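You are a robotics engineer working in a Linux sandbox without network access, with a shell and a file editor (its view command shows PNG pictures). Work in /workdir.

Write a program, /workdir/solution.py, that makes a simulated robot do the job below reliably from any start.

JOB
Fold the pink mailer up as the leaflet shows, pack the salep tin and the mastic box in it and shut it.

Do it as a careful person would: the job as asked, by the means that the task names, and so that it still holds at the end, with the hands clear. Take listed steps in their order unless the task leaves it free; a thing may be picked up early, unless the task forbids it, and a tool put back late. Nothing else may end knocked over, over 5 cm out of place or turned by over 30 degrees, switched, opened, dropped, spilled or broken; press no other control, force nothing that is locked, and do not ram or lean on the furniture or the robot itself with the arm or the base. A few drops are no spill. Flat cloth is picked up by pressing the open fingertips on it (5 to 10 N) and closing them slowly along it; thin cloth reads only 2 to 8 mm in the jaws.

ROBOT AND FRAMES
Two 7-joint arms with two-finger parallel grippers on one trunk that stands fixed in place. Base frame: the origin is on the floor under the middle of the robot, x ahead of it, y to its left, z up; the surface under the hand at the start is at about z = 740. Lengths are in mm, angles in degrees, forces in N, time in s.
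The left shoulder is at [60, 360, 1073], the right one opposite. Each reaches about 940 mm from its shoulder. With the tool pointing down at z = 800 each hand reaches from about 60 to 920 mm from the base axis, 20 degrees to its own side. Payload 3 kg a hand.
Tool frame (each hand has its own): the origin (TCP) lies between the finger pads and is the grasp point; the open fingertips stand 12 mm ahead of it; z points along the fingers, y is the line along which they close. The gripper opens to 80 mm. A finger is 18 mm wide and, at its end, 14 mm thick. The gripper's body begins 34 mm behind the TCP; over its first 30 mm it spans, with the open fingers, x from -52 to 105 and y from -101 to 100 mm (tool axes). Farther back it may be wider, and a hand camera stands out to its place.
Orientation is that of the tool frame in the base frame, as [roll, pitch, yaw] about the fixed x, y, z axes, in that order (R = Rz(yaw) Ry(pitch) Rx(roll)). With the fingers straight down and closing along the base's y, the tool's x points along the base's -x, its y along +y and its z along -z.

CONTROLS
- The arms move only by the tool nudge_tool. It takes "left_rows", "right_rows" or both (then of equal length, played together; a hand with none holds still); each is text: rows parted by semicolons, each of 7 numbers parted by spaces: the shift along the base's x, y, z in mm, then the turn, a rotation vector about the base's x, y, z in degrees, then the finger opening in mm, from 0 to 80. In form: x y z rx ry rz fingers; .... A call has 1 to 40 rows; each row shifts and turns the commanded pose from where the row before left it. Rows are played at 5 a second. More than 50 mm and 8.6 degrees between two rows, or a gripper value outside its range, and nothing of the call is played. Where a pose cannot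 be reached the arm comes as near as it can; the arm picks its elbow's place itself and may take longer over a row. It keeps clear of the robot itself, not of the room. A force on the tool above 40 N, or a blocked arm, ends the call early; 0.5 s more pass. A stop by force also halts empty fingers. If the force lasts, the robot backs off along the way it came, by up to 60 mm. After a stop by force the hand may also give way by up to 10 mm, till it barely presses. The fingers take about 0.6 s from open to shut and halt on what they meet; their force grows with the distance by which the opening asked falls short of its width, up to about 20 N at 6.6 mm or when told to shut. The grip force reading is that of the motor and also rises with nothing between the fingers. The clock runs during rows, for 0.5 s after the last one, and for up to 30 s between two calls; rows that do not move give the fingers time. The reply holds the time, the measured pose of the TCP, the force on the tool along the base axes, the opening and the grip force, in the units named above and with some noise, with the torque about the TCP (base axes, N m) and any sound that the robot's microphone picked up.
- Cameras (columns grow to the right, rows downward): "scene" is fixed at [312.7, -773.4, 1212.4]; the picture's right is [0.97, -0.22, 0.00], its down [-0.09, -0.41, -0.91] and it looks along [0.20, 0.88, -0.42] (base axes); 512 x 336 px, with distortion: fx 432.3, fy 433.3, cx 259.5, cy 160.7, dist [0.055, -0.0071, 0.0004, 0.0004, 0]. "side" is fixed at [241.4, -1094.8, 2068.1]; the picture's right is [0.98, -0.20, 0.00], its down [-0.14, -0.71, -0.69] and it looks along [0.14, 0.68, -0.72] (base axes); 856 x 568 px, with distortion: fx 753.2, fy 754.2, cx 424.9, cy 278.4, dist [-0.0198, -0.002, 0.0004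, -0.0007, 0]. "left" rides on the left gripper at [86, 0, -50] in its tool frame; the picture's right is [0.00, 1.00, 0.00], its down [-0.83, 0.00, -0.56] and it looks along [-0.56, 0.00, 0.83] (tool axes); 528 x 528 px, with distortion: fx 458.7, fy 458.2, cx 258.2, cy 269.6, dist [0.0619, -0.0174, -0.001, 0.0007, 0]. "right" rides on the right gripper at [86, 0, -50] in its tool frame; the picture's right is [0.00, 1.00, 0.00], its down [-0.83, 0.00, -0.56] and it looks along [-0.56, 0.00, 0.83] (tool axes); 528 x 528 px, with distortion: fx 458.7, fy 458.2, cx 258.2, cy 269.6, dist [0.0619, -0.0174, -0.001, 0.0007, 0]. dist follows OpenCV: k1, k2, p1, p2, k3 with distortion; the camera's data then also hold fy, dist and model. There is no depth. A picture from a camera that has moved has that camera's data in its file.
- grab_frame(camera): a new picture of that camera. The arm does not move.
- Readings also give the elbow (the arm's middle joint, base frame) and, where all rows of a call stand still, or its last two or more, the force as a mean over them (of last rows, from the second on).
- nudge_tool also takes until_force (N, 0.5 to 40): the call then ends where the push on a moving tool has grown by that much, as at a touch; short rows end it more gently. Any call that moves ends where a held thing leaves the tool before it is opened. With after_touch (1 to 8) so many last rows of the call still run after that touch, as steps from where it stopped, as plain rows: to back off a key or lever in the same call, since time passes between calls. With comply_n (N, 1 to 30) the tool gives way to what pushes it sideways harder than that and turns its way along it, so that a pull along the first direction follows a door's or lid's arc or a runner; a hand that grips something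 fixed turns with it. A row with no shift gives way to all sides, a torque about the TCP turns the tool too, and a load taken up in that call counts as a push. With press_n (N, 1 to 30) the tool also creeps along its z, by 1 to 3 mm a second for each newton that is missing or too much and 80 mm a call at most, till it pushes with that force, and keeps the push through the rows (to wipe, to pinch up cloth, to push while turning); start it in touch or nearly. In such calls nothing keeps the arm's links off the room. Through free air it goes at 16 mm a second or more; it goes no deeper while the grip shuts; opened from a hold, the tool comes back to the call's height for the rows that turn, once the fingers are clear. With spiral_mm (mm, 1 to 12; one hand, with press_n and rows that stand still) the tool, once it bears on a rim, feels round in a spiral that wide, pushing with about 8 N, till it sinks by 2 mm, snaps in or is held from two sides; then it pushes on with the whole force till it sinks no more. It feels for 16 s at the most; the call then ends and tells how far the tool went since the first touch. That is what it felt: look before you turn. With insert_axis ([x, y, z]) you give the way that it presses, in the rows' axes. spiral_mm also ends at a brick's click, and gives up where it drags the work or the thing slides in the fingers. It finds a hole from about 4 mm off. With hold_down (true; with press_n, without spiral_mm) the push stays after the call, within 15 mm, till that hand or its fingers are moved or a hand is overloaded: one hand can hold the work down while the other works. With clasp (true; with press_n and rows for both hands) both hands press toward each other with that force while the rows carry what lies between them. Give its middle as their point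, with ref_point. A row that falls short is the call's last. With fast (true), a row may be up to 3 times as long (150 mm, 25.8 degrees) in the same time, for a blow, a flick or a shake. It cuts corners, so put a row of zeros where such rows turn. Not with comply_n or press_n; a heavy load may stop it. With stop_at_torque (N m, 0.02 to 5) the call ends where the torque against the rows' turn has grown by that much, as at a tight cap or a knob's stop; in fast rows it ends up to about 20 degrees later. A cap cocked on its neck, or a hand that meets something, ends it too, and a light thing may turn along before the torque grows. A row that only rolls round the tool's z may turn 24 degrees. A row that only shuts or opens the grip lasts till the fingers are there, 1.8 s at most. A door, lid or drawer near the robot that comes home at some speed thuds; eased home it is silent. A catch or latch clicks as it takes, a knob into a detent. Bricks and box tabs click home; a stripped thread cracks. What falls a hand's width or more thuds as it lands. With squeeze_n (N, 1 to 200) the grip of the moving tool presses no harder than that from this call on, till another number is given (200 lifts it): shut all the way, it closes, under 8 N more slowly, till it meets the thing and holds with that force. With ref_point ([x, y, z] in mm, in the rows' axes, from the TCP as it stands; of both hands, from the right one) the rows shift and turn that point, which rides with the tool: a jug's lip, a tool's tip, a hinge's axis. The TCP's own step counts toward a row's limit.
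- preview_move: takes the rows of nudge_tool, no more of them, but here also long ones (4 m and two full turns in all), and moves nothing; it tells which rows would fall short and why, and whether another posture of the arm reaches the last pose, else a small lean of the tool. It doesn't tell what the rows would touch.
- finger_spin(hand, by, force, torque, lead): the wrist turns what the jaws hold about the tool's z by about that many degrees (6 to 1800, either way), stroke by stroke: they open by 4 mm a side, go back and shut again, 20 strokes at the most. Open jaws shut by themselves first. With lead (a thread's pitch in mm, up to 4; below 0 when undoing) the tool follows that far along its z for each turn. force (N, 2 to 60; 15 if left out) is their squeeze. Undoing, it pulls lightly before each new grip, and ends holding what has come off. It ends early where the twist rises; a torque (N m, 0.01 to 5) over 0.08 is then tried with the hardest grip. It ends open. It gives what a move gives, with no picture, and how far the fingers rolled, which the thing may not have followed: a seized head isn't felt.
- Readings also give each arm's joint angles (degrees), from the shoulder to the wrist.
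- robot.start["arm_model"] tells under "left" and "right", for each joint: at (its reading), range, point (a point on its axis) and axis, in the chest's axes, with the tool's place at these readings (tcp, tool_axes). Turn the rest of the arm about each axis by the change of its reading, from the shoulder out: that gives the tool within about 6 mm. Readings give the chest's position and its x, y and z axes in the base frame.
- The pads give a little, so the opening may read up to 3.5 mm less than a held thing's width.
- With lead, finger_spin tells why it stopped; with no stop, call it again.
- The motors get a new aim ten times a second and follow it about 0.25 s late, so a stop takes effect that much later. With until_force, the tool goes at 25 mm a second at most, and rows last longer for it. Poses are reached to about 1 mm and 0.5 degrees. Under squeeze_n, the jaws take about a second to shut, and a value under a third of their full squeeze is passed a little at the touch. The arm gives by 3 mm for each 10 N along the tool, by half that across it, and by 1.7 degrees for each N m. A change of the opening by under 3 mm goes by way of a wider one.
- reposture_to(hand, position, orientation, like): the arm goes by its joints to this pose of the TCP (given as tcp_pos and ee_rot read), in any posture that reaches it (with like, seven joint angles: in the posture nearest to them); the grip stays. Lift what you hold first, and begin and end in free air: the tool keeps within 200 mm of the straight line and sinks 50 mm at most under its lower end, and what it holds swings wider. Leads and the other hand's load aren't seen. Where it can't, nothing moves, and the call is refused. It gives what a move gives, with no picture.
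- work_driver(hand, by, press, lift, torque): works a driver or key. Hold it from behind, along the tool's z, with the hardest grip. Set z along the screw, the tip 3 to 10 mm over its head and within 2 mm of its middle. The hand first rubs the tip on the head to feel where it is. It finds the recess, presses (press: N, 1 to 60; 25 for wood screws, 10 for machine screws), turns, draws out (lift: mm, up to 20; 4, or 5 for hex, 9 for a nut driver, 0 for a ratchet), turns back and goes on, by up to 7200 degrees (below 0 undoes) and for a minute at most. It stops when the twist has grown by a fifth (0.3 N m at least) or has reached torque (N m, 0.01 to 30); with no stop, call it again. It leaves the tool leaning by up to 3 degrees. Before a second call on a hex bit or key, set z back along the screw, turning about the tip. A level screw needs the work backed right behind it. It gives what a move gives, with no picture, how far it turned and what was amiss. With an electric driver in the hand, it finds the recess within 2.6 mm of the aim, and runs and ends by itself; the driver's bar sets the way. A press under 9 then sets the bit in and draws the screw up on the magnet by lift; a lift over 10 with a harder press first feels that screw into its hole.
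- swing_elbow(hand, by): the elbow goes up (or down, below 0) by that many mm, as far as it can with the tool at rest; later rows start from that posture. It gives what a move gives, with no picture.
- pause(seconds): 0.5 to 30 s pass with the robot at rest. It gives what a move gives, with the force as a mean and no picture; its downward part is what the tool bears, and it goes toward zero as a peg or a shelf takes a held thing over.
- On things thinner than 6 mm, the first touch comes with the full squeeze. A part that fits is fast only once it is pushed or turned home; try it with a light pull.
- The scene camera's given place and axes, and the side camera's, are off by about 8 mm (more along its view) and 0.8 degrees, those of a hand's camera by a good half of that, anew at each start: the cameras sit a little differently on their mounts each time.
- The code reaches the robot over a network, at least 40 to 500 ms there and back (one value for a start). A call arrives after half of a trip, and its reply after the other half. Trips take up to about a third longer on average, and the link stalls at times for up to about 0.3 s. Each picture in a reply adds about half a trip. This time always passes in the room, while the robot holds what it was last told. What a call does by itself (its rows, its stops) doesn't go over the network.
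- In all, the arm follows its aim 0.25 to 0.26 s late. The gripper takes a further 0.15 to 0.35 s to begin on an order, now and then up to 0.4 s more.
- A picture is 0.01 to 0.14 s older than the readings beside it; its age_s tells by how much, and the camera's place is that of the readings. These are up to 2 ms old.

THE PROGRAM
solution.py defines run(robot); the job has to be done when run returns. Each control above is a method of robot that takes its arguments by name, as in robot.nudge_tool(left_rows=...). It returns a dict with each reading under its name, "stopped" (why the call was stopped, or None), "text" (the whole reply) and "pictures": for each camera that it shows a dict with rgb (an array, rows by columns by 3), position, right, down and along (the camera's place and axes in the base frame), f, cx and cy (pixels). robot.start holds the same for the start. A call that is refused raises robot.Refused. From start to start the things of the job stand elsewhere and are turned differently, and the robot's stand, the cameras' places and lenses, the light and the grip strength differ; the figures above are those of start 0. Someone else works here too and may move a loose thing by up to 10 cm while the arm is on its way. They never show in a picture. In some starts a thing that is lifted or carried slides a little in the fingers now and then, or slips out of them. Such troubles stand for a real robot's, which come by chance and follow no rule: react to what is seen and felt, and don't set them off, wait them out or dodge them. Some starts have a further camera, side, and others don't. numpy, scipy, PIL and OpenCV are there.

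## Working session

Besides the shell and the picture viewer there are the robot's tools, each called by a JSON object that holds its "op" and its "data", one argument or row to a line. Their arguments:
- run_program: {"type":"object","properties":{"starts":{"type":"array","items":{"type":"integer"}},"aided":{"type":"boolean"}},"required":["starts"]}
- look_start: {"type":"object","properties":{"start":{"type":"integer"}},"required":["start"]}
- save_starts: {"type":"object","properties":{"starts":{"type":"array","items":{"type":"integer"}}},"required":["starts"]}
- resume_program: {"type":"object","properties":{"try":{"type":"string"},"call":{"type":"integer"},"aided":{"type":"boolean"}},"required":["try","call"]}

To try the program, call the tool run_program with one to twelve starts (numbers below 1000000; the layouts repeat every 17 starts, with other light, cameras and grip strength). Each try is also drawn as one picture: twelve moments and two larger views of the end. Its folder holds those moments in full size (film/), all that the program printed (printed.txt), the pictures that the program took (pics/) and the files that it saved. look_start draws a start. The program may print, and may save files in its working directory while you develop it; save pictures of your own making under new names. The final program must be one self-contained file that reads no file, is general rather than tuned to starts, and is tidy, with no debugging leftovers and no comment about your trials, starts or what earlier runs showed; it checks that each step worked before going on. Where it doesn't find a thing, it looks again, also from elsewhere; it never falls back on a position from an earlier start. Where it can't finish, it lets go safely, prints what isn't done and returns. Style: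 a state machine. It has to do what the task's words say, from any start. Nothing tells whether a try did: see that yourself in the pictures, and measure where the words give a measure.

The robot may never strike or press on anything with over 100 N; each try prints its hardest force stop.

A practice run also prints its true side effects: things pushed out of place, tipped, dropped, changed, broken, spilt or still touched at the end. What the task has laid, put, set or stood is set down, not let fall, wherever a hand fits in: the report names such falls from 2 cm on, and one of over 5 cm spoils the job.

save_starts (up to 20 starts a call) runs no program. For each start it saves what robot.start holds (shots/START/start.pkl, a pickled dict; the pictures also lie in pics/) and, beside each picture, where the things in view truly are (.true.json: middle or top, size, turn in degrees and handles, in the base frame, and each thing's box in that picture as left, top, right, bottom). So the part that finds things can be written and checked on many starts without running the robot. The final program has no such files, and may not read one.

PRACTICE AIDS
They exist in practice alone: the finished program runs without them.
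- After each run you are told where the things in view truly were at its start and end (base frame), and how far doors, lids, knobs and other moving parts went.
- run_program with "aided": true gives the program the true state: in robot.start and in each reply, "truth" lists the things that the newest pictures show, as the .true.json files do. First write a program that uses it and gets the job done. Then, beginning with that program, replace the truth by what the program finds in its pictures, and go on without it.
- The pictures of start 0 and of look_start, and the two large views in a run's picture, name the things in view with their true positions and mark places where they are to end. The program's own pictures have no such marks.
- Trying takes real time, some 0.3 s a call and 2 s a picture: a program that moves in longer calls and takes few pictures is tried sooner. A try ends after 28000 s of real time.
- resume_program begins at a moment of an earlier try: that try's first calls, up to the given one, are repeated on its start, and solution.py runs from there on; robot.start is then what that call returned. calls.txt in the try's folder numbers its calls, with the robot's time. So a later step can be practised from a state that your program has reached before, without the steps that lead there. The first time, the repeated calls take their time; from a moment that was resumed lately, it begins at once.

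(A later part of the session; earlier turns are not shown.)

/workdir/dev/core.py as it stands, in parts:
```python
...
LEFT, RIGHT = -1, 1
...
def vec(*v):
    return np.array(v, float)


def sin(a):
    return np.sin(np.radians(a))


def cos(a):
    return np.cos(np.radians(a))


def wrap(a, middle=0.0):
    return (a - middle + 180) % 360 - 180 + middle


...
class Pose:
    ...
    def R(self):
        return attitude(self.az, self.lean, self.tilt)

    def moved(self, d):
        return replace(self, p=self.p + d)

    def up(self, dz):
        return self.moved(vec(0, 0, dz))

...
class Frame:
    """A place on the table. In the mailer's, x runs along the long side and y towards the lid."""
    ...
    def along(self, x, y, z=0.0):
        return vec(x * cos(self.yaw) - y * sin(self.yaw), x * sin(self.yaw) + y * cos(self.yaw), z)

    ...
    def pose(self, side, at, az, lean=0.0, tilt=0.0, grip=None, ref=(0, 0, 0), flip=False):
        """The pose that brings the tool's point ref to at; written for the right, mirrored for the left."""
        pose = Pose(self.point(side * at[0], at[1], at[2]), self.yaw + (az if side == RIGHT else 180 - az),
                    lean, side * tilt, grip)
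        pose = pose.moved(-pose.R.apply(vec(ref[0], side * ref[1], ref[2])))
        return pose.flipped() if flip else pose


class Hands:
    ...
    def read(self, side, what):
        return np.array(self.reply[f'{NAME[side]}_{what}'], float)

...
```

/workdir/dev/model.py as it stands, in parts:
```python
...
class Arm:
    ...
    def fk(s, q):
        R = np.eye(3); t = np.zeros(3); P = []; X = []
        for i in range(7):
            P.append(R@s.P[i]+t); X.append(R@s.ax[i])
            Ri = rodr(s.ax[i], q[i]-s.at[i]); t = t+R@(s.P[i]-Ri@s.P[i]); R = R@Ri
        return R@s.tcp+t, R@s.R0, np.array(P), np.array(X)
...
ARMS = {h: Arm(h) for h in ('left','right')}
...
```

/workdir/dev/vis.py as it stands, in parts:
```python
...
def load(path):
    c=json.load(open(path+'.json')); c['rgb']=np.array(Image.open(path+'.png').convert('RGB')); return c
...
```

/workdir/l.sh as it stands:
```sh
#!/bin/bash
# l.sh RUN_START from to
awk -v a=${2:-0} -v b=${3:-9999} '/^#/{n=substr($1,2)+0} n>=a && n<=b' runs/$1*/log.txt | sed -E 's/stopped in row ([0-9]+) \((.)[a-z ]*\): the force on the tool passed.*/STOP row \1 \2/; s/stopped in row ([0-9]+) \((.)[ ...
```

{"op": "run_program", "data": {
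  "starts": [15,9],
  "aided": true
}}

```text
start 15: the program ran to its end; ended at 340 s after 136 calls; force stops 0; side effects: parcel right inner is still touched; picture: runs/052_start15/film.png
truly, at the start (base frame, mm): pink mailer middle [599.0, 77.0, 741.0], turned 180.0 degrees; salep tin middle [537.0, 322.0, 748.0], turned 17.0 degrees; pink mailer inside top [599.0, 73.0, 743.0], turned 180.0 degrees; mastic box middle [590.0, -238.0, 748.0], turned 162.0 degrees; pink mailer tuck flap middle [598.0, -173.0, 741.0], turned to -0.0 degrees (shut 90.0, open 0.0); pink mailer lid middle [598.0, -93.0, 741.0], turned to -0.0 degrees (shut 90.0, open 0.0); pink mailer right lid wing middle [500.0, -93.0, 741.0], turned to 0.0 degrees (shut 90.0, open 0.0); pink mailer back wall middle [599.0, -9.0, 741.0], turned to -0.0 degrees (shut 90.0, open 0.0); pink mailer left lid wing middle [697.0, -94.0, 741.0], turned to 0.0 degrees (shut 90.0, open 0.0); pink mailer right front ear middle [489.0, 161.0, 741.0], turned to -0.0 degrees (shut 90.0, open 0.0); pink mailer right back ear middle [489.0, -7.0, 741.0], turned to 0.0 degrees (shut 90.0, open 0.0); pink mailer front wall middle [599.0, 162.0, 741.0], turned to 0.0 degrees (shut 90.0, open 0.0); pink mailer left back ear middle [709.0, -8.0, 741.0], turned to 0.0 degrees (shut 90.0, open 0.0); pink mailer right outer wall middle [482.0, 77.0, 741.0], turned to -0.0 degrees (shut 90.0, open 0.0); pink mailer right wall top middle [449.0, 77.0, 741.0], turned to 0.0 degrees (shut 90.0, open 0.0); pink mailer right inner wall middle [417.0, 77.0, 741.0], turned to 0.0 degrees (shut 90.0, open 0.0)
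truly, at the end (base frame, mm): pink mailer middle [516.0, -60.0, 742.0], turned -90.0 degrees; salep tin middle [598.0, 380.0, 748.0], turned 0.0 degrees; pink mailer inside top [520.0, -60.0, 743.0], turned -90.0 degrees; mastic box middle [599.0, -381.0, 748.0], turned -180.0 degrees; pink mailer right inner wall middle [516.0, -242.0, 741.0], turned to 0.4 degrees (shut 90.0, open 0.0); pink mailer right wall top middle [516.0, -210.0, 741.0], turned to 0.2 degrees (shut 90.0, open 0.0); pink mailer left back ear middle [549.0, 33.0, 770.0], turned to 70.1 degrees (shut 90.0, open 0.0); pink mailer left lid wing middle [574.0, 39.0, 855.0], turned to 0.1 degrees (shut 90.0, open 0.0); pink mailer right outer wall middle [516.0, -178.0, 742.0], turned to -0.8 degrees (shut 90.0, open 0.0); pink mailer left outer wall middle [515.0, 57.0, 742.0], turned to 0.2 degrees (shut 90.0, open 0.0); pink mailer left front ear middle [450.0, 49.0, 768.0], turned to -11.3 degrees (shut 90.0, open 0.0); pink mailer left wall top middle [515.0, 90.0, 742.0], turned to -0.2 degrees (shut 90.0, open 0.0); pink mailer right back ear middle [549.0, -148.0, 770.0], turned to 83.0 degrees (shut 90.0, open 0.0); pink mailer right front ear middle [480.0, -147.0, 773.0], turned to 85.1 degrees (shut 90.0, open 0.0); pink mailer left inner wall middle [515.0, 121.0, 742.0], turned to 0.2 degrees (shut 90.0, open 0.0); pink mailer lid middle [575.0, -60.0, 855.0], turned to 0.6 degrees (shut 90.0, open 0.0)
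truly, parts that move: pink mailer tuck flap turns from 90 (shut) to 0 (open) degrees: -0 at the start, -24.8 to 117.3 on the way, 1.4 at the end; pink mailer lid turns from 90 (shut) to 0 (open) degrees: -0 at the start, -0.1 to 9.5 on the way, 0.6 at the end; pink mailer right lid wing turns from 90 (shut) to 0 (open) degrees: 0 at the start, 0 to 0.1 on the way, 0.1 at the end; pink mailer back wall turns from 90 (shut) to 0 (open) degrees: -0 at the start, -0.1 to 148.6 on the way, 88.5 at the end; pink mailer left lid wing turns from 90 (shut) to 0 (open) degrees: 0 at the start, 0 to 0.2 on the way, 0.1 at the end; pink mailer right front ear turns from 90 (shut) to 0 (open) degrees: -0 at the start, -26.6 to 146.1 on the way, 85.1 at the end; pink mailer right back ear turns from 90 (shut) to 0 (open) degrees: 0 at the start, -28.5 to 142.6 on the way, 83 at the end; pink mailer front wall turns from 90 (shut) to 0 (open) degrees: 0 at the start, 0 to 147.8 on the way, 81.4 at the end

start 9: the program ran to its end; ended at 373 s after 152 calls; force stops 1, the hardest at 40 N; side effects: parcel left inner is still touched; picture: runs/052_start9/film.png
truly, at the start (base frame, mm): pink mailer middle [505.0, -98.0, 741.0], turned -55.0 degrees; salep tin middle [405.0, 304.0, 748.0], turned -161.0 degrees; pink mailer inside top [508.0, -96.0, 743.0], turned -55.0 degrees; mastic box middle [366.0, -429.0, 748.0], turned 97.0 degrees; pink mailer left lid wing middle [588.0, 80.0, 741.0], turned to 0.0 degrees (shut 90.0, open 0.0); pink mailer tuck flap middle [710.0, 45.0, 741.0], turned to -0.0 degrees (shut 90.0, open 0.0); pink mailer lid middle [644.0, -1.0, 741.0], turned to -0.0 degrees (shut 90.0, open 0.0); pink mailer left back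 ear middle [511.0, 40.0, 741.0], turned to 0.0 degrees (shut 90.0, open 0.0); pink mailer right inner wall middle [609.0, -247.0, 741.0], turned to 0.0 degrees (shut 90.0, open 0.0); pink mailer right wall top middle [591.0, -221.0, 741.0], turned to 0.0 degrees (shut 90.0, open 0.0); pink mailer right front ear middle [499.0, -236.0, 741.0], turned to -0.0 degrees (shut 90.0, open 0.0); pink mailer right outer wall middle [572.0, -195.0, 741.0], turned to -0.0 degrees (shut 90.0, open 0.0); pink mailer back wall middle [575.0, -49.0, 741.0], turned to -0.0 degrees (shut 90.0, open 0.0); pink mailer right lid wing middle [701.0, -81.0, 741.0], turned to 0.0 degrees (shut 90.0, open 0.0); pink mailer right back ear middle [637.0, -140.0, 741.0], turned to 0.0 degrees (shut 90.0, open 0.0); pink mailer left outer wall middle [438.0, -2.0, 741.0], turned to -0.0 degrees (shut 90.0, open 0.0)
truly, at the end (base frame, mm): pink mailer middle [492.0, 60.0, 742.0], turned -90.0 degrees; salep tin middle [529.0, 380.0, 748.0], turned -180.0 degrees; pink mailer inside top [496.0, 60.0, 743.0], turned -90.0 degrees; mastic box middle [366.0, -429.0, 748.0], turned 97.0 degrees; pink mailer left inner wall middle [492.0, 242.0, 741.0], turned to 0.2 degrees (shut 90.0, open 0.0); pink mailer left wall top middle [492.0, 210.0, 741.0], turned to -0.2 degrees (shut 90.0, open 0.0); pink mailer right wall top middle [492.0, -90.0, 742.0], turned to -0.2 degrees (shut 90.0, open 0.0); pink mailer right front ear middle [459.0, -27.0, 770.0], turned to 84.0 degrees (shut 90.0, open 0.0); pink mailer right outer wall middle [492.0, -57.0, 742.0], turned to 0.6 degrees (shut 90.0, open 0.0); pink mailer right inner wall middle [492.0, -122.0, 743.0], turned to 0.3 degrees (shut 90.0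, open 0.0); pink mailer left outer wall middle [492.0, 178.0, 742.0], turned to -0.0 degrees (shut 90.0, open 0.0); pink mailer right back ear middle [524.0, -29.0, 769.0], turned to 79.8 degrees (shut 90.0, open 0.0); pink mailer left back ear middle [524.0, 149.0, 769.0], turned to 81.5 degrees (shut 90.0, open 0.0); pink mailer left front ear middle [459.0, 148.0, 770.0], turned to 82.8 degrees (shut 90.0, open 0.0); pink mailer right lid wing middle [549.0, -38.0, 855.0], turned to 0.2 degrees (shut 90.0, open 0.0); pink mailer left lid wing middle [549.0, 158.0, 855.0], turned to 0.2 degrees (shut 90.0, open 0.0)
truly, parts that move: pink mailer left lid wing turns from 90 (shut) to 0 (open) degrees: 0 at the start, 0 to 0.2 on the way, 0.2 at the end; pink mailer tuck flap turns from 90 (shut) to 0 (open) degrees: -0 at the start, -25.4 to 116.5 on the way, 0.9 at the end; pink mailer lid turns from 90 (shut) to 0 (open) degrees: -0 at the start, -0.3 to 10.2 on the way, -0.3 at the end; pink mailer left back ear turns from 90 (shut) to 0 (open) degrees: 0 at the start, -34.9 to 140.2 on the way, 81.5 at the end; pink mailer right inner wall turns from 90 (shut) to 0 (open) degrees: 0 at the start, 0 to 0.3 on the way, 0.3 at the end; pink mailer right wall top turns from 90 (shut) to 0 (open) degrees: 0 at the start, -0.3 to 0.4 on the way, -0.2 at the end; pink mailer right front ear turns from 90 (shut) to 0 (open) degrees: -0 at the start, -28.7 to 144.2 on the way, 84 at the end; pink mailer right outer wall turns from 90 (shut) to 0 (open) degrees: -0 at the start, -0 to 0.7 on the way, 0.6 at the end
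```

```bash
cd /workdir && W=230 ./l.sh 052_start15 105 140 | grep -v bear; echo; W=230 ./l.sh 052_start9 108 160 | grep -v bear; grep -A1 "stopped in" runs/052_start9/log.txt | cut -c1-400
```

```text
105 crease_back R[-34.2 139.3 33.1] f[0.1 -0.4 -0.4] g30 | F=87 B=88 T=1 lfe=-11 lbe=-13 rbe=-13 | m 516 -61 y-90 
106 crease_back R[215.4 139.5 113.8] f[0.4 -0.0 0.2] g30 | F=87 B=88 lfe=-11 lbe=-13 rbe=-13 | m 516 -61 y-90 
107 back_ear R[142.9 41.6 42.2] f[0.1 1.6 0.4] g78 | lfe=-11 rfe=-11 lbe=-13 rbe=-13 | m 516 -61 y-90 
108 back_ear R[30.9 17.3 42.1] f[0.8 -0.1 -0.5] g36 | F=80 B=83 lfe=-11 rfe=-12 lbe=-13 rbe=143 | m 516 -61 y-90 
109 dwell | F=80 B=83 lfe=-11 rfe=-12 lbe=-13 rbe=142 | m 516 -61 y-90 
110 back_ear R[76.7 -0.1 41.9] f[0.8 0.3 0.2] g51 | F=80 B=82 lfe=-11 rfe=-12 lbe=-13 rbe=83 | m 516 -61 y-90 
111 back_ear R[76.9 0.8 87.7] f[-0.7 0.7 0.3] g51 | B=82 lfe=-11 rfe=-12 lbe=-13 rbe=83 | m 516 -61 y-90 
112 front_ear R[135.0 -96.4 34.4] f[0.2 -0.2 0.9] g0 | F=80 lfe=-11 rfe=-12 lbe=-13 rbe=83 | m 516 -61 y-90 
113 front_ear R[118.3 -34.8 34.7] f[1.6 -1.3 0.9] g0 | F=89 lfe=-11 rfe=64 lbe=-13 rbe=83 | m 516 -61 y-90 
114 front_ear R[70.1 -29.0 38.1] f[0.3 -0.1 -0.4] g0 | F=83 B=82 lfe=-11 rfe=146 lbe=-13 rbe=83 | m 516 -60 y-90 
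115 dwell | F=82 B=82 lfe=-11 rfe=146 lbe=-13 rbe=83 | m 516 -60 y-90 
116 front_ear R[117.6 -34.4 34.6] f[-0.1 0.3 0.7] g0 | F=82 lfe=-11 rfe=85 lbe=-13 rbe=83 | m 516 -60 y-90 
117 front_ear R[118.5 -35.1 78.6] f[-0.2 -0.1 0.7] g0 | F=82 lfe=-11 rfe=85 lbe=-13 rbe=83 | m 516 -60 y-90 
118 reset R[268.0 22.3 229.9] f[-0.5 0.8 -0.1] g0 | F=82 B=82 lfe=-11 lbe=-13 | m 516 -60 y-90 
posture [95.4 44.1 -96.1 135.1 51.4 62.8 -122.9]
119 reset R[269.9 23.8 230.1] f[1.0 -0.1 -0.3] g0 | F=82 B=82 lfe=-11 lbe=-13 | m 516 -60 y-90 
posture [5.8 -3.1 -2.2 138.6 -0.1 44.7 -86.1]
120 hold_strip R[184.2 -0.2 39.9] f[0.6 -0.2 -0.4] g70 | lfe=-11 rfe=85 lbe=-13 rbe=83 | m 516 -60 y-90 
121 hold R[183.6 -0.1 17.8] f[-2.0 -0.2 1.3] g70 | lfe=-11 rfe=85 lbe=-13 rbe=83 | m 516 -60 y-90 
126 leave L[-214.6 1.4 54.9] f[0.2 -0.6 0.2] g70 | lfe=-11 rfe=85 lbe=-13 rbe=83 | m 516 -60 y-90 
127 reset L[-391.1 23.3 231.0] f[-0.7 -0.2 0.0] g70 | F=82 B=82 T=1 lfe=-11 rfe=85 lbe=-13 rbe=83 | m 516 -60 y-90 
posture [7.9 -3.3 -4.5 138.6 0.2 44.8 -86.8]
128 back_ear L[-144.8 42.5 41.8] f[-0.0 -0.1 0.3] g77 | B=82 lfe=-11 rfe=85 lbe=-13 rbe=83 | m 516 -60 y-90 
129 back_ear L[-45.3 7.0 42.6] f[-1.5 -0.1 -0.2] g35 | F=81 B=87 lfe=-11 rfe=85 lbe=121 rbe=83 | m 516 -60 y-90 left hand out of reach, approached as far as the arm can: row 19 (row 19: the arm would meet the other arm; short by 5
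130 dwell | F=81 B=87 lfe=-11 rfe=85 lbe=121 rbe=83 | m 516 -60 y-90 
131 back_ear L[-91.0 -10.1 43.2] f[-0.6 0.0 0.7] g50 | F=81 lfe=-11 rfe=85 lbe=70 rbe=83 | m 516 -60 y-90 
132 back_ear L[-99.2 10.3 45.2] f[-0.4 -0.4 -0.4] g29 | B=87 lfe=-11 rfe=85 lbe=70 rbe=83 | m 516 -60 y-90 
133 back_ear L[-99.3 9.7 45.4] f[1.4 -0.9 2.8] g6 | B=86 lfe=-11 rfe=85 lbe=72 rbe=83 ro=-2 | m 517 -60 y-90 
134 back_ear L[-99.3 3.2 38.5] f[1.0 1.9 3.7] g5 | B=92 lfe=-11 rfe=85 lbe=72 rbe=83 ro=-1 | m 516 -60 y-90 
135 back_ear L[-98.6 2.5 37.4] f[0.5 0.8 0.5] g35 | B=88 lfe=-11 rfe=85 lbe=70 rbe=83 | m 516 -60 y-90 
136 back_ear L[-98.7 2.7 82.7] f[0.1 1.0 -0.9] g35 | lfe=-11 rfe=85 lbe=70 rbe=83 | m 516 -60 y-90 
FAILED lbe = 70

108 front_ear L[-119.5 -33.9 79.7] f[-0.6 1.2 -0.3] g0 | F=84 lfe=83 rfe=-13 lbe=82 rbe=-17 | m 490 63 y-90 
109 reset L[-269.6 49.9 228.5] f[0.2 -0.3 -0.2] g0 | F=84 B=81 LID=1 rfe=-13 rbe=-17 | m 490 63 y-90 
posture [32.5 -3.3 -29.3 138.6 -2.0 44.5 -85.3]
110 hold_strip L[-185.9 -0.4 37.6] f[1.0 0.2 0.5] g69 | lfe=83 rfe=-13 lbe=82 rbe=-17 | m 490 63 y-90 
111 hold L[-186.0 1.1 17.5] f[0.4 -0.2 5.2] g69 | lfe=83 rfe=-13 lbe=82 rbe=-17 | m 490 63 y-90 
113 leave R[216.7 -0.1 55.5] f[-0.0 -0.2 -0.7] g70 | lfe=83 rfe=-13 lbe=82 rbe=-17 | m 490 63 y-90 
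114 reset R[392.2 51.4 229.4] f[0.6 -0.1 0.1] g70 | F=84 B=81 LID=1 lfe=83 rfe=-13 lbe=82 rbe=-17 | m 490 63 y-90 
posture [-15.3 -2.9 18.8 138.3 2.2 44.6 -88.2]
115 back_ear R[144.4 44.3 42.3] f[0.5 -1.2 0.2] g78 | B=81 lfe=83 rfe=-13 lbe=82 rbe=-17 | m 490 63 y-90 
116 back_ear R[35.4 15.5 42.9] f[0.9 0.3 0.5] g35 | F=82 B=82 lfe=83 rfe=-13 lbe=82 rbe=137 | m 490 63 y-90 right hand out of reach, approached as far as the arm can: row 21 (row 21: the arm would meet the other arm; short by 5.0 
117 dwell | F=82 B=82 lfe=83 rfe=-13 lbe=82 rbe=137 | m 490 63 y-90 
118 back_ear R[81.1 -2.1 42.4] f[0.0 0.0 0.4] g50 | F=82 B=82 lfe=83 rfe=-13 lbe=82 rbe=80 | m 490 63 y-90 
119 back_ear R[90.3 18.1 45.1] f[-0.2 -1.0 -0.1] g29 | B=82 lfe=83 rfe=-13 lbe=82 rbe=80 | m 490 63 y-90 
120 back_ear R[86.9 18.1 44.9] f[0.3 0.4 -0.2] g2 | B=82 lfe=83 rfe=-13 lbe=82 rbe=88 | m 491 60 y-90 STOP row 1 l
STOPPED STOP row 1 l
124 back_ear R[84.6 18.9 44.7] f[1.9 -0.2 2.1] g3 | B=82 lfe=83 rfe=-13 lbe=82 rbe=90 | m 492 60 y-90 
125 back_ear R[83.6 11.5 37.4] f[2.3 1.1 0.9] g3 | B=91 lfe=83 rfe=-13 lbe=82 rbe=92 | m 492 60 y-90 
126 back_ear R[82.7 11.5 36.4] f[0.0 0.4 0.1] g35 | B=90 lfe=83 rfe=-13 lbe=82 rbe=80 | m 492 60 y-90 
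127 back_ear R[83.6 10.6 81.3] f[-0.6 0.0 -0.1] g35 | B=90 lfe=83 rfe=-13 lbe=82 rbe=80 | m 492 60 y-90 
128 front_ear R[136.4 -95.0 35.2] f[0.1 -0.3 0.4] g0 | F=82 lfe=83 rfe=-13 lbe=82 rbe=80 | m 492 60 y-90 
129 front_ear R[119.8 -34.6 35.0] f[1.2 -0.4 0.2] g0 | F=89 lfe=83 rfe=63 lbe=82 rbe=80 | m 492 60 y-90 
130 front_ear R[70.5 -28.2 38.4] f[0.7 0.4 0.3] g0 | F=84 B=90 lfe=83 rfe=144 lbe=82 rbe=80 | m 492 60 y-90 
131 dwell | F=84 B=90 lfe=83 rfe=144 lbe=82 rbe=80 | m 492 60 y-90 
132 front_ear R[117.5 -33.8 34.6] f[-0.5 0.4 -0.2] g0 | F=84 lfe=83 rfe=84 lbe=82 rbe=80 | m 492 60 y-90 
133 front_ear R[65.0 -89.9 54.8] f[-0.5 0.1 0.0] g0 | F=84 lfe=83 rfe=84 lbe=82 rbe=80 | m 492 60 y-90 
134 front_ear R[65.5 -69.0 54.8] f[0.1 -1.6 0.7] g0 | F=91 B=90 lfe=83 rfe=84 lbe=82 rbe=80 | m 492 60 y-90 
135 front_ear R[65.1 -87.5 54.1] f[0.8 0.2 -0.4] g0 | F=89 lfe=83 rfe=84 lbe=82 rbe=80 | m 492 60 y-90 
136 front_ear R[64.7 -88.1 99.6] f[0.3 -0.1 0.2] g0 | F=89 lfe=83 rfe=84 lbe=82 rbe=80 | m 492 60 y-90 
137 side R[163.6 -35.9 82.4] f[0.2 -0.7 0.3] g0 | lfe=83 rfe=84 lbe=82 rbe=80 | m 492 60 y-90 right hand out of reach, approached as far as the arm can: row 4 (row 4: joint 5, 6 at its end (1 is at the shoulder); short by 37.0 mm 
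138 touch R[163.4 -36.9 56.1] f[0.3 -0.6 -0.5] g0 | lfe=83 rfe=84 lbe=82 rbe=80 | m 492 60 y-90 
139 touch R[163.3 -36.7 55.4] f[0.7 0.7 -0.2] g0 | lfe=83 rfe=84 lbe=82 rbe=80 | m 492 60 y-90 
140 touch R[163.6 -36.9 54.3] f[0.5 -0.5 -0.3] g0 | lfe=83 rfe=84 lbe=82 rbe=80 | m 492 60 y-90 
141 touch R[163.5 -36.7 53.2] f[-0.2 0.1 -0.4] g0 | lfe=83 rfe=84 lbe=82 rbe=80 | m 492 60 y-90 
142 touch R[163.5 -37.2 52.2] f[-0.6 -0.4 0.1] g0 | lfe=83 rfe=84 lbe=82 rbe=80 | m 492 60 y-90 
143 touch R[163.5 -36.7 50.9] f[0.2 -0.3 -0.7] g0 | lfe=83 rfe=84 lbe=82 rbe=80 | m 492 60 y-90 
144 touch R[163.5 -36.7 50.0] f[-0.6 0.0 0.1] g0 | lfe=83 rfe=84 lbe=82 rbe=80 | m 492 60 y-90 
145 pry R[158.6 -36.4 50.1] f[-0.7 0.1 -0.9] g0 | lfe=83 rfe=84 lbe=82 rbe=80 | m 492 60 y-90 
FAILED no edge
#120 back_ear:382 t=314 R[86.9 18.1 44.9] f[0.3 0.4 -0.2] g2.6 | B=82 lfe=83 rfe=-13 lbe=82 rbe=88 | m 491 60 742 y-90 t0 stopped in row 1 (left hand): the force on the tool passed its limit at 40 N (the readings are from after the stop); the commanded pose is now the measured one
STOPPED stopped in row 1 (left hand): the force on the tool passed its limit at 40 N (the readings are from after the stop); the commanded pose is now the measured one
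#121 bear:251 t=316 L[-189.3 0.3 17.3] f[0.3 -4.0 11.9] g69.7 | B=82 lfe=83 rfe=-13 lbe=82 rbe=88 | m 490 60 742 y-90 t0 
```

```bash
cd /workdir && grep -h "out of reach" runs/052*/log.txt | sed 's/.*t0 //' | cut -c1-700; awk '$1>=127 && $1<=134 {printf "%s: L %d %d %d %d %d %d %d  R %d %d %d %d %d %d %d\n", $1,$2,$3,$4,$5,$6,$7,$8,$10,$11,$12,$13,$14,$15,$16}' runs/052_start15/q.txt; echo; awk '$1>=114 && $1<=138 {printf "%s: L %d %d %d %d %d %d %d  R %d %d %d %d %d %d %d\n", $1,$2,$3,$4,$5,$6,$7,$8,$10,$11,$12,$13,$14,$15,$16}' runs/052_start9/q.txt; python3 -c "
import pickle; d=pickle.load(open('shots/0/start.pkl','rb')); print(d['arm_model']['left'])"
```

```text
left hand out of reach, approached as far as the arm can: row 19 (row 19: the arm would meet the other arm; short by 5.0 mm and 0.0 degrees)
right hand out of reach, approached as far as the arm can: row 21 (row 21: the arm would meet the other arm; short by 5.0 mm and 0.0 degrees)
right hand out of reach, approached as far as the arm can: row 4 (row 4: joint 5, 6 at its end (1 is at the shoulder); short by 37.0 mm and 3.0 degrees)
127: L 7 -3 -4 138 0 44 -86  R 3 27 10 137 53 18 -128
128: L 12 34 12 119 39 33 -123  R 3 27 10 137 53 18 -128
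129: L 56 49 -7 92 142 -26 -95  R 3 27 10 137 53 18 -128
130: L 56 48 -7 92 142 -26 -95  R 3 27 10 137 53 18 -128
131: L 60 38 -13 113 131 -8 -99  R 3 27 10 137 53 18 -128
132: L 38 44 7 98 138 -27 -103  R 3 27 10 137 53 18 -128
133: L 38 44 7 98 138 -27 -103  R 3 27 10 137 53 18 -128
134: L 45 43 1 102 136 -23 -97  R 3 27 10 137 53 18 -128

114: L 32 26 -16 139 73 27 -141  R -15 -2 18 138 2 44 -88
115: L 32 26 -16 139 73 27 -141  R -4 35 29 125 24 26 -113
116: L 32 26 -16 139 73 27 -141  R 64 50 -16 91 155 -25 -103
117: L 32 26 -16 139 73 27 -141  R 64 50 -16 91 155 -25 -103
118: L 32 26 -16 139 73 27 -141  R 66 39 -16 114 132 -7 -96
119: L 32 26 -16 139 73 27 -141  R 41 43 6 100 136 -27 -98
120: L 32 26 -16 139 72 27 -141  R 41 43 6 100 136 -27 -98
121: L 31 26 -16 139 72 27 -141  R 41 43 6 101 136 -27 -98
122: L 31 26 -16 139 72 27 -141  R 41 43 6 101 136 -27 -98
123: L 31 26 -16 139 72 27 -141  R 41 43 6 101 136 -27 -98
124: L 31 26 -16 139 73 27 -141  R 41 44 7 99 136 -28 -98
125: L 31 26 -16 139 73 27 -141  R 46 43 3 102 134 -25 -93
126: L 31 26 -16 139 73 27 -141  R 46 43 3 102 134 -24 -93
127: L 31 26 -16 139 73 27 -141  R 42 38 7 103 135 -29 -96
128: L 31 26 -16 139 73 27 -141  R 18 27 24 132 140 -2 -104
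129: L 31 26 -16 139 73 27 -141  R 7 37 34 120 130 -11 -101
130: L 31 26 -16 139 72 27 -141  R 11 41 36 113 128 -16 -97
131: L 31 26 -16 139 72 27 -141  R 11 41 36 113 128 -16 -97
132: L 31 26 -16 139 72 27 -141  R 7 37 35 121 127 -11 -98
133: L 31 26 -16 139 72 27 -141  R 43 37 15 112 132 -30 -83
134: L 31 26 -16 139 72 27 -141  R 40 39 17 109 132 -31 -86
135: L 31 26 -16 139 72 27 -141  R 43 37 16 112 132 -30 -82
136: L 31 26 -16 139 72 27 -141  R 47 32 9 111 146 -32 -97
137: L 31 26 -16 139 72 27 -141  R 29 33 8 110 163 -32 -130
138: L 31 26 -16 139 72 27 -141  R 26 36 14 110 155 -30 -121
{'at': [-1.76, -22.04, 3.66, 154.66, 1.86, 47.36, 0.39], 'range': [[-164.0, 164.0], [-99.0, 99.0], [-164.0, 164.0], [6.0, 174.0], [-164.0, 164.0], [-33.0, 179.0], [-209.0, 119.0]], 'point': [[60.0, 360.0, 0.0], [60.0, 360.0, 0.0], [-58.5, 356.4, 292.9], [17.9, 353.4, 323.8], [356.2, 348.6, 124.3], [356.2, 348.6, 124.3], [444.2, 348.0, 17.3]], 'axis': [[0.0, 0.0, -1.0], [-0.0307, 0.9995, 0.0], [0.3751, 0.0115, -0.9269], [0.0285, 0.9993, 0.024], [-0.7355, 0.0047, 0.6775], [0.0064, 1.0, 0.0], [0.0, 0.0, 1.0]], 'slides': [False, False, False, False, False, False, False], 'tcp': [444.2, 348.0, -82.7], 'tool_axes': [[-1.0, -0.0004, 0.0], [-0.0004, 1.0, 0.0], [0.0, 0.0, -1.0]]}
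```

View /workdir/runs/052_start15/film.png

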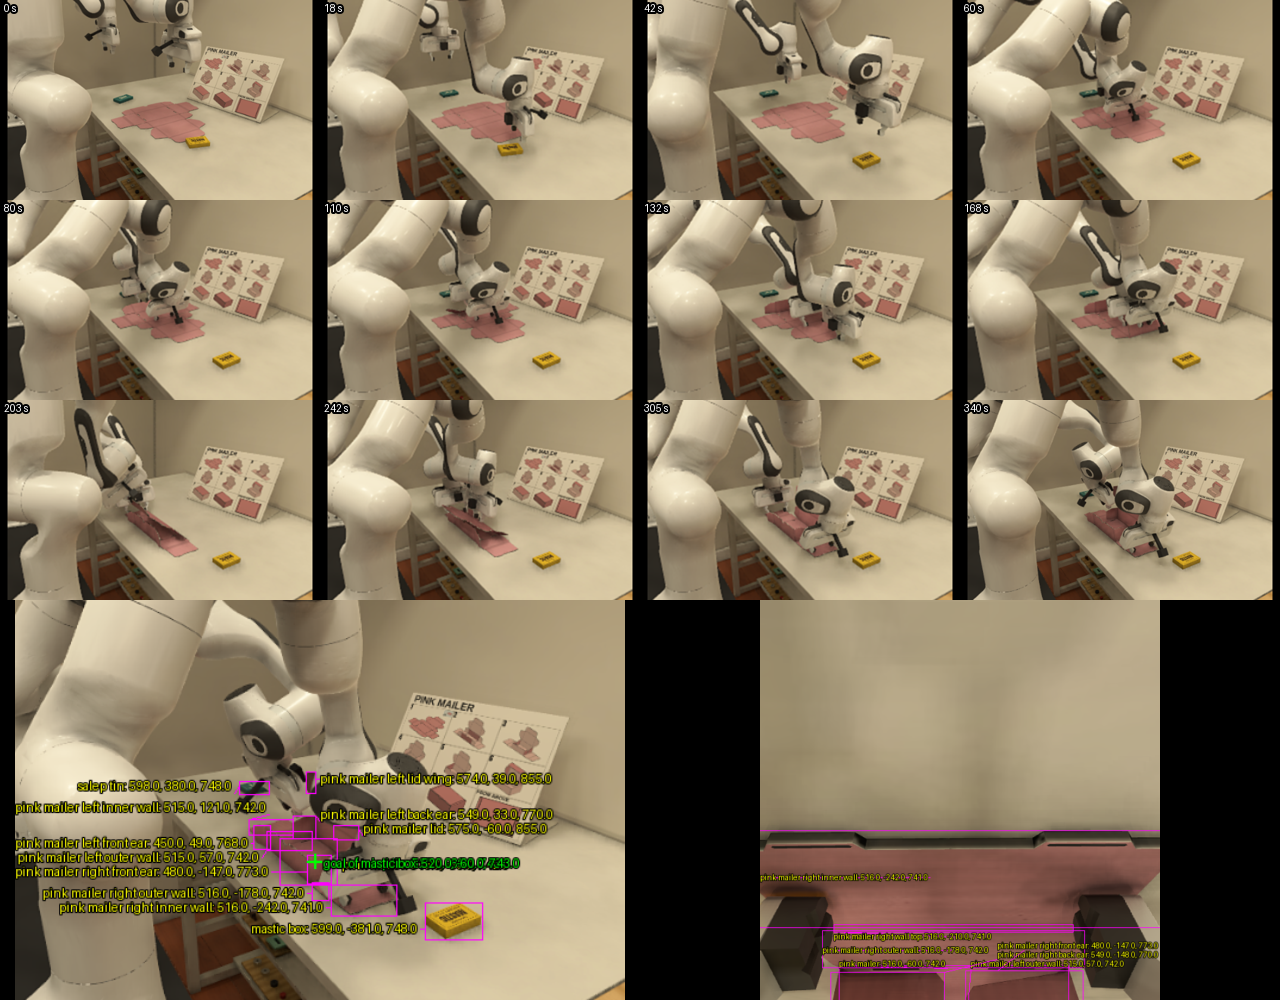

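```bash
cd /workdir && cat > /tmp/k.py <<'EOF'
import sys; sys.path.insert(0,'dev')
from model import *
exec(open('dev/core.py').read())
def track(arm,q,poses,W=np.ones(7),n=6,pull=0):
    out=[]
    for a,b in zip(poses,poses[1:]):
        m=int(max(1,np.linalg.norm(b.p-a.p)/8,(abs(wrap(b.az-a.az))+abs(b.lean-a.lean)+abs(b.tilt-a.tilt))/2))
        for k in np.arange(1,m+1)/m:
            P=Pose(a.p+(b.p-a.p)*k,a.az+wrap(b.az-a.az)*k,a.lean+(b.lean-a.lean)*k,a.tilt+(b.tilt-a.tilt)*k); R=P.R.as_matrix()
            for it in range(4):
                p0,R0,Pj,X=arm.fk(q); e=np.r_[(P.p-p0)/300,Rot.from_matrix(R@R0.T).as_rotvec()]
                J=np.vstack([np.cross(X,p0-Pj).T/300,X.T])*W
                q=np.clip(q+W*(J.T@np.linalg.solve(J@J.T+1e-5*np.eye(6),e)),arm.rng[:,0],arm.rng[:,1])
        out.append(q)
    return out
def swivel(arm,p,R,j3):
    q=np.radians([0,10,0,130,0,45,-90.]); R=R.as_matrix()
    for t in np.linspace(0,1,40).tolist()+[1]*20:
        p0,R0,Pj,X=arm.fk(q); e=np.r_[(p-p0)/300,Rot.from_matrix(R@R0.T).as_rotvec()]
        J=np.vstack([np.cross(X,p0-Pj).T/300,X.T]); J=np.vstack([J,[0,0,0,0,1,0,0]]); e=np.r_[e,np.radians(j3)*t-q[4]]
        q=q+.7*J.T@np.linalg.solve(J@J.T+1e-3*np.eye(7),e)
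    return q
if __name__=='__main__':
  M=Frame(516,-60,-90); side=LEFT; arm=ARMS['left']
  def back(a):
    g = np.interp(a, (40, 90), (78, 36)); r = np.interp(a, (60, 100), (35, 43))
    return M.pose(side, (85+r*cos(a)+1.5*sin(a), 57.5-r*sin(a)+1.5*cos(a), 35), -min(a, 90), -27, 0, grip=g, ref=(-9, -g/2, 12.4))
  rest=Pose(vec(540,330,970),90); a=back(-22); out=M.along(side*cos(22), sin(22))
  way=[rest,a.moved(70*out).up(60),a]+[back(t) for t in (0,30,60,90,120,146,120,90,72)]
  for q in track(arm,np.radians([7.9,-3.3,-4.5,138.6,0.2,44.8,-86.8]),way): print(np.degrees(q).round(0))
  for j5 in (-15,-30,-40,-50):
    q0=swivel(arm,rest.p,rest.R,j5); print('like',np.degrees(q0).round(0),arm.fk(q0)[2][3].round(0))
    for i,q in enumerate(track(arm,q0,way)):
        if i in(1,5,7,10): print('  ',np.degrees(q).round(0),arm.fk(q)[2][3].round(0))
EOF
python3 /tmp/k.py
```

```text
[   8.   26.    9.  120.   35.   43. -124.]
[  13.   34.   12.  120.   39.   33. -123.]
[  13.   32.   17.  127.   56.   18. -116.]
[  10.   37.   32.  123.   94.   -6. -123.]
[  47.   38.   -3.  110.  140.   -8. -126.]
[  62.   47.  -17.   97.  156.  -22. -106.]
[  61.   50.  -15.   91.  156.  -25. -107.]
[  59.   53.  -13.   85.  156.  -28. -108.]
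[  61.   50.  -15.   91.  156.  -25. -106.]
[  62.   47.  -17.   97.  156.  -22. -106.]
[  56.   41.  -11.  106.  148.  -12. -119.]
like [ 78. -11. -74. 138. -15.  46. -75.] [ 129.  415. 1387.]
   [ 152.  -51. -131.  121.  -21.   28.  -83.] [ 336.  435. 1231.]
   [ 164.  -48. -133.  132.   60.  -33.  -29.] [ 339.  378. 1242.]
   [ 162.    8.  -99.  174. -123.  -33.  119.] [  57.  273. 1388.]
   [ 66.  40. -37. 126. -64. -14.  89.] [ 209.  149. 1272.]
like [ 87. -23. -82. 137. -30.  50. -65.] [ 135.  476. 1369.]
   [ 145.  -58. -125.  120.  -37.   32.  -72.] [ 340.  472. 1199.]
   [ 164.  -48. -133.  132.   60.  -33.  -29.] [ 339.  378. 1242.]
   [ 162.    8.  -99.  174. -123.  -33.  119.] [  57.  273. 1388.]
   [ 66.  40. -37. 126. -64. -14.  89.] [ 209.  149. 1272.]
like [ 90. -32. -84. 136. -40.  55. -58.] [ 141.  520. 1346.]
   [ 141.  -64. -121.  119.  -47.   36.  -66.] [ 341.  494. 1172.]
   [ 164.  -48. -133.  132.   60.  -33.  -29.] [ 339.  378. 1242.]
   [ 162.    8.  -99.  174. -123.  -33.  119.] [  57.  273. 1388.]
   [ 66.  40. -37. 126. -64. -14.  89.] [ 209.  149. 1272.]
like [ 92. -43. -84. 135. -50.  62. -51.] [ 149.  566. 1310.]
   [ 137.  -72. -116.  118.  -57.   42.  -61.] [ 339.  518. 1137.]
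   [ 164.  -51. -126.  123. -104.   47.  110.] [ 343.  372. 1235.]
   [ 164.  -59. -121.  116. -104.   54.  107.] [ 362.  373. 1198.]
   [ 155.  -56. -122.  125. -112.   42.   94.] [ 349.  415. 1214.]
```

```bash
cd /workdir && sed -i 's/q=np.radians(\[0,10,0,130,0,45,-90.\])/q=np.radians([-70,20,70,130,-20,45,-70.])/; s/q=q+.7/q=q+.7/; s/np.radians(j3)\*t-q\[4\]/np.radians(j3)-q[4]/; s/for j5 in (-15,-30,-40,-50)/for j5 in (-25,-40,-50,-60)/; s/if i in(1,5,7,10)/if i in(1,3,5,7,10)/' /tmp/k.py && python3 /tmp/k.py | tail -24
```

```text
like [-95.  19.  99. 138. -25.  48. -68.] [ 133.  455. 1377.]
   [-33.  56.  53. 120. -32.  31. -75.] [ 339.  461. 1209.]
   [  4.  36.  24. 137. -14. -12. -25.] [ 304.  310. 1285.]
   [ 83.  44. -34. 127.  47.  -0.  13.] [ 140.   99. 1253.]
   [ 86.  49. -38. 120.  45.   5.  18.] [ 130.   83. 1231.]
   [ 56.  36. -10. 132.  35. -13.  -5.] [ 213.  160. 1281.]
like [-90.  32.  96. 136. -40.  55. -58.] [ 141.  520. 1346.]
   [-39.  64.  59. 119. -47.  36. -66.] [ 341.  494. 1172.]
   [  7.  36.  15. 133. -44. -12.   3.] [ 305.  307. 1282.]
   [ 78.  41. -33. 131.  17.  -3.  37.] [ 159.  116. 1266.]
   [ 79.  44. -34. 123.  18.   2.  39.] [ 158.  104. 1250.]
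   [ 60.  36. -20. 134.   4. -13.  24.] [ 209.  159. 1283.]
like [-88.  43.  96. 135. -50.  62. -51.] [ 149.  566. 1310.]
   [-43.  72.  64. 118. -57.  42. -61.] [ 339.  518. 1137.]
   [-21.  48.  41. 124. -98.   7.  42.] [ 337.  406. 1240.]
   [ -13.   48.   51.  122. -102.   44.  111.] [ 337.  357. 1245.]
   [ -8.  52.  51. 116. -99.  46. 108.] [ 347.  337. 1227.]
   [ -17.   48.   49.  124. -108.   34.   97.] [ 337.  377. 1246.]
like [-86.  56.  97. 134. -60.  72. -45.] [ 161.  609. 1258.]
   [-47.  82.  70. 116. -68.  51. -56.] [ 333.  539. 1089.]
   [ -42.   71.   63.  127. -107.   33.   32.] [ 340.  514. 1141.]
   [ -29.   73.   70.  124. -116.   68.  104.] [ 369.  444. 1139.]
   [ -23.   75.   70.  117. -114.   69.  102.] [ 378.  412. 1127.]
   [ -34.   72.   68.  127. -119.   57.   86.] [ 360.  471. 1140.]
```

```bash
cd /workdir && python3 -c "
import pickle,numpy as np,json
from PIL import Image
o=Image.new('RGB',(5*384,4*252))
for n in range(17):
    d=pickle.load(open('shots/%d/start.pkl'%n,'rb'))
    print(n,{k:(np.round(v['position']).astype(int).tolist(),v['rgb'].shape[:2],round(v['f'])) for k,v in d['pictures'].items() if k in('scene','side')}, d['pictures']['left']['rgb'].shape[:2], round(d['pictures']['left']['f']), d['chest position'])
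    o.paste(Image.fromarray(d['pictures']['scene']['rgb']).resize((384,252)),(n%5*384,n//5*252))
o.save('pics/m.png')
print(d['pictures']['left'].keys())
"
```

```text
0 {'scene': ([313, -773, 1212], (336, 512), 432), 'side': ([241, -1095, 2068], (568, 856), 753)} (528, 528) 459 [-0.0, 0.0, 1073.0]
1 {'scene': ([420, -977, 1069], (336, 512), 412), 'side': ([836, 467, 1699], (568, 856), 564)} (528, 528) 459 [-0.0, 0.1, 1073.0]
2 {'scene': ([470, -948, 1107], (336, 512), 451), 'side': ([406, 817, 1396], (568, 856), 681)} (528, 528) 459 [-0.1, 0.2, 1073.1]
3 {'scene': ([218, -757, 1252], (336, 512), 431), 'side': ([227, 841, 1818], (568, 856), 753)} (528, 528) 459 [0.0, -0.1, 1072.8]
4 {'scene': ([227, -782, 1045], (336, 512), 463), 'side': ([192, 898, 1712], (568, 856), 753)} (528, 528) 459 [0.1, 0.2, 1073.1]
5 {'scene': ([522, 836, 1175], (336, 512), 444), 'side': ([792, 495, 1624], (568, 856), 537)} (528, 528) 459 [-0.0, -0.1, 1073.0]
6 {'scene': ([270, -940, 1178], (336, 512), 463), 'side': ([892, -550, 1632], (568, 856), 609)} (528, 528) 459 [0.2, -0.1, 1073.1]
7 {'scene': ([167, -602, 1256], (336, 512), 434), 'side': ([860, -470, 1493], (568, 856), 544)} (528, 528) 459 [0.1, -0.0, 1073.1]
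8 {'scene': ([48, 766, 1158], (336, 512), 429), 'side': ([356, -637, 1396], (568, 856), 712)} (528, 528) 459 [0.1, -0.0, 1073.0]
9 {'scene': ([454, -1011, 1147], (336, 512), 396), 'side': ([462, 716, 1506], (568, 856), 673)} (528, 528) 459 [-0.2, -0.1, 1072.8]
10 {'scene': ([396, -724, 1068], (336, 512), 399), 'side': ([422, 908, 1401], (568, 856), 695)} (528, 528) 459 [-0.1, -0.0, 1073.0]
11 {'scene': ([75, -966, 1242], (336, 512), 463), 'side': ([242, 843, 1444], (568, 856), 713)} (528, 528) 459 [0.3, 0.2, 1072.9]
12 {'scene': ([278, -981, 1193], (336, 512), 419), 'side': ([-13, -972, 1748], (568, 856), 753)} (528, 528) 459 [0.1, 0.1, 1073.0]
13 {'scene': ([116, 925, 1212], (336, 512), 463), 'side': ([92, -850, 1531], (568, 856), 753)} (528, 528) 459 [0.1, -0.0, 1073.0]
14 {'scene': ([334, -1164, 1208], (336, 512), 463), 'side': ([374, -560, 1541], (568, 856), 597)} (528, 528) 459 [-0.0, -0.0, 1073.1]
15 {'scene': ([-9, -950, 1281], (336, 512), 463), 'side': ([321, -1336, 1723], (568, 856), 753)} (528, 528) 459 [0.1, 0.1, 1073.2]
16 {'scene': ([149, -589, 1264], (336, 512), 456), 'side': ([976, 732, 1327], (568, 856), 682)} (528, 528) 459 [-0.1, -0.1, 1073.0]
dict_keys(['position', 'right', 'down', 'along', 'f', 'cx', 'cy', 'fy', 'dist', 'model', 'age_s', 'rgb'])
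```

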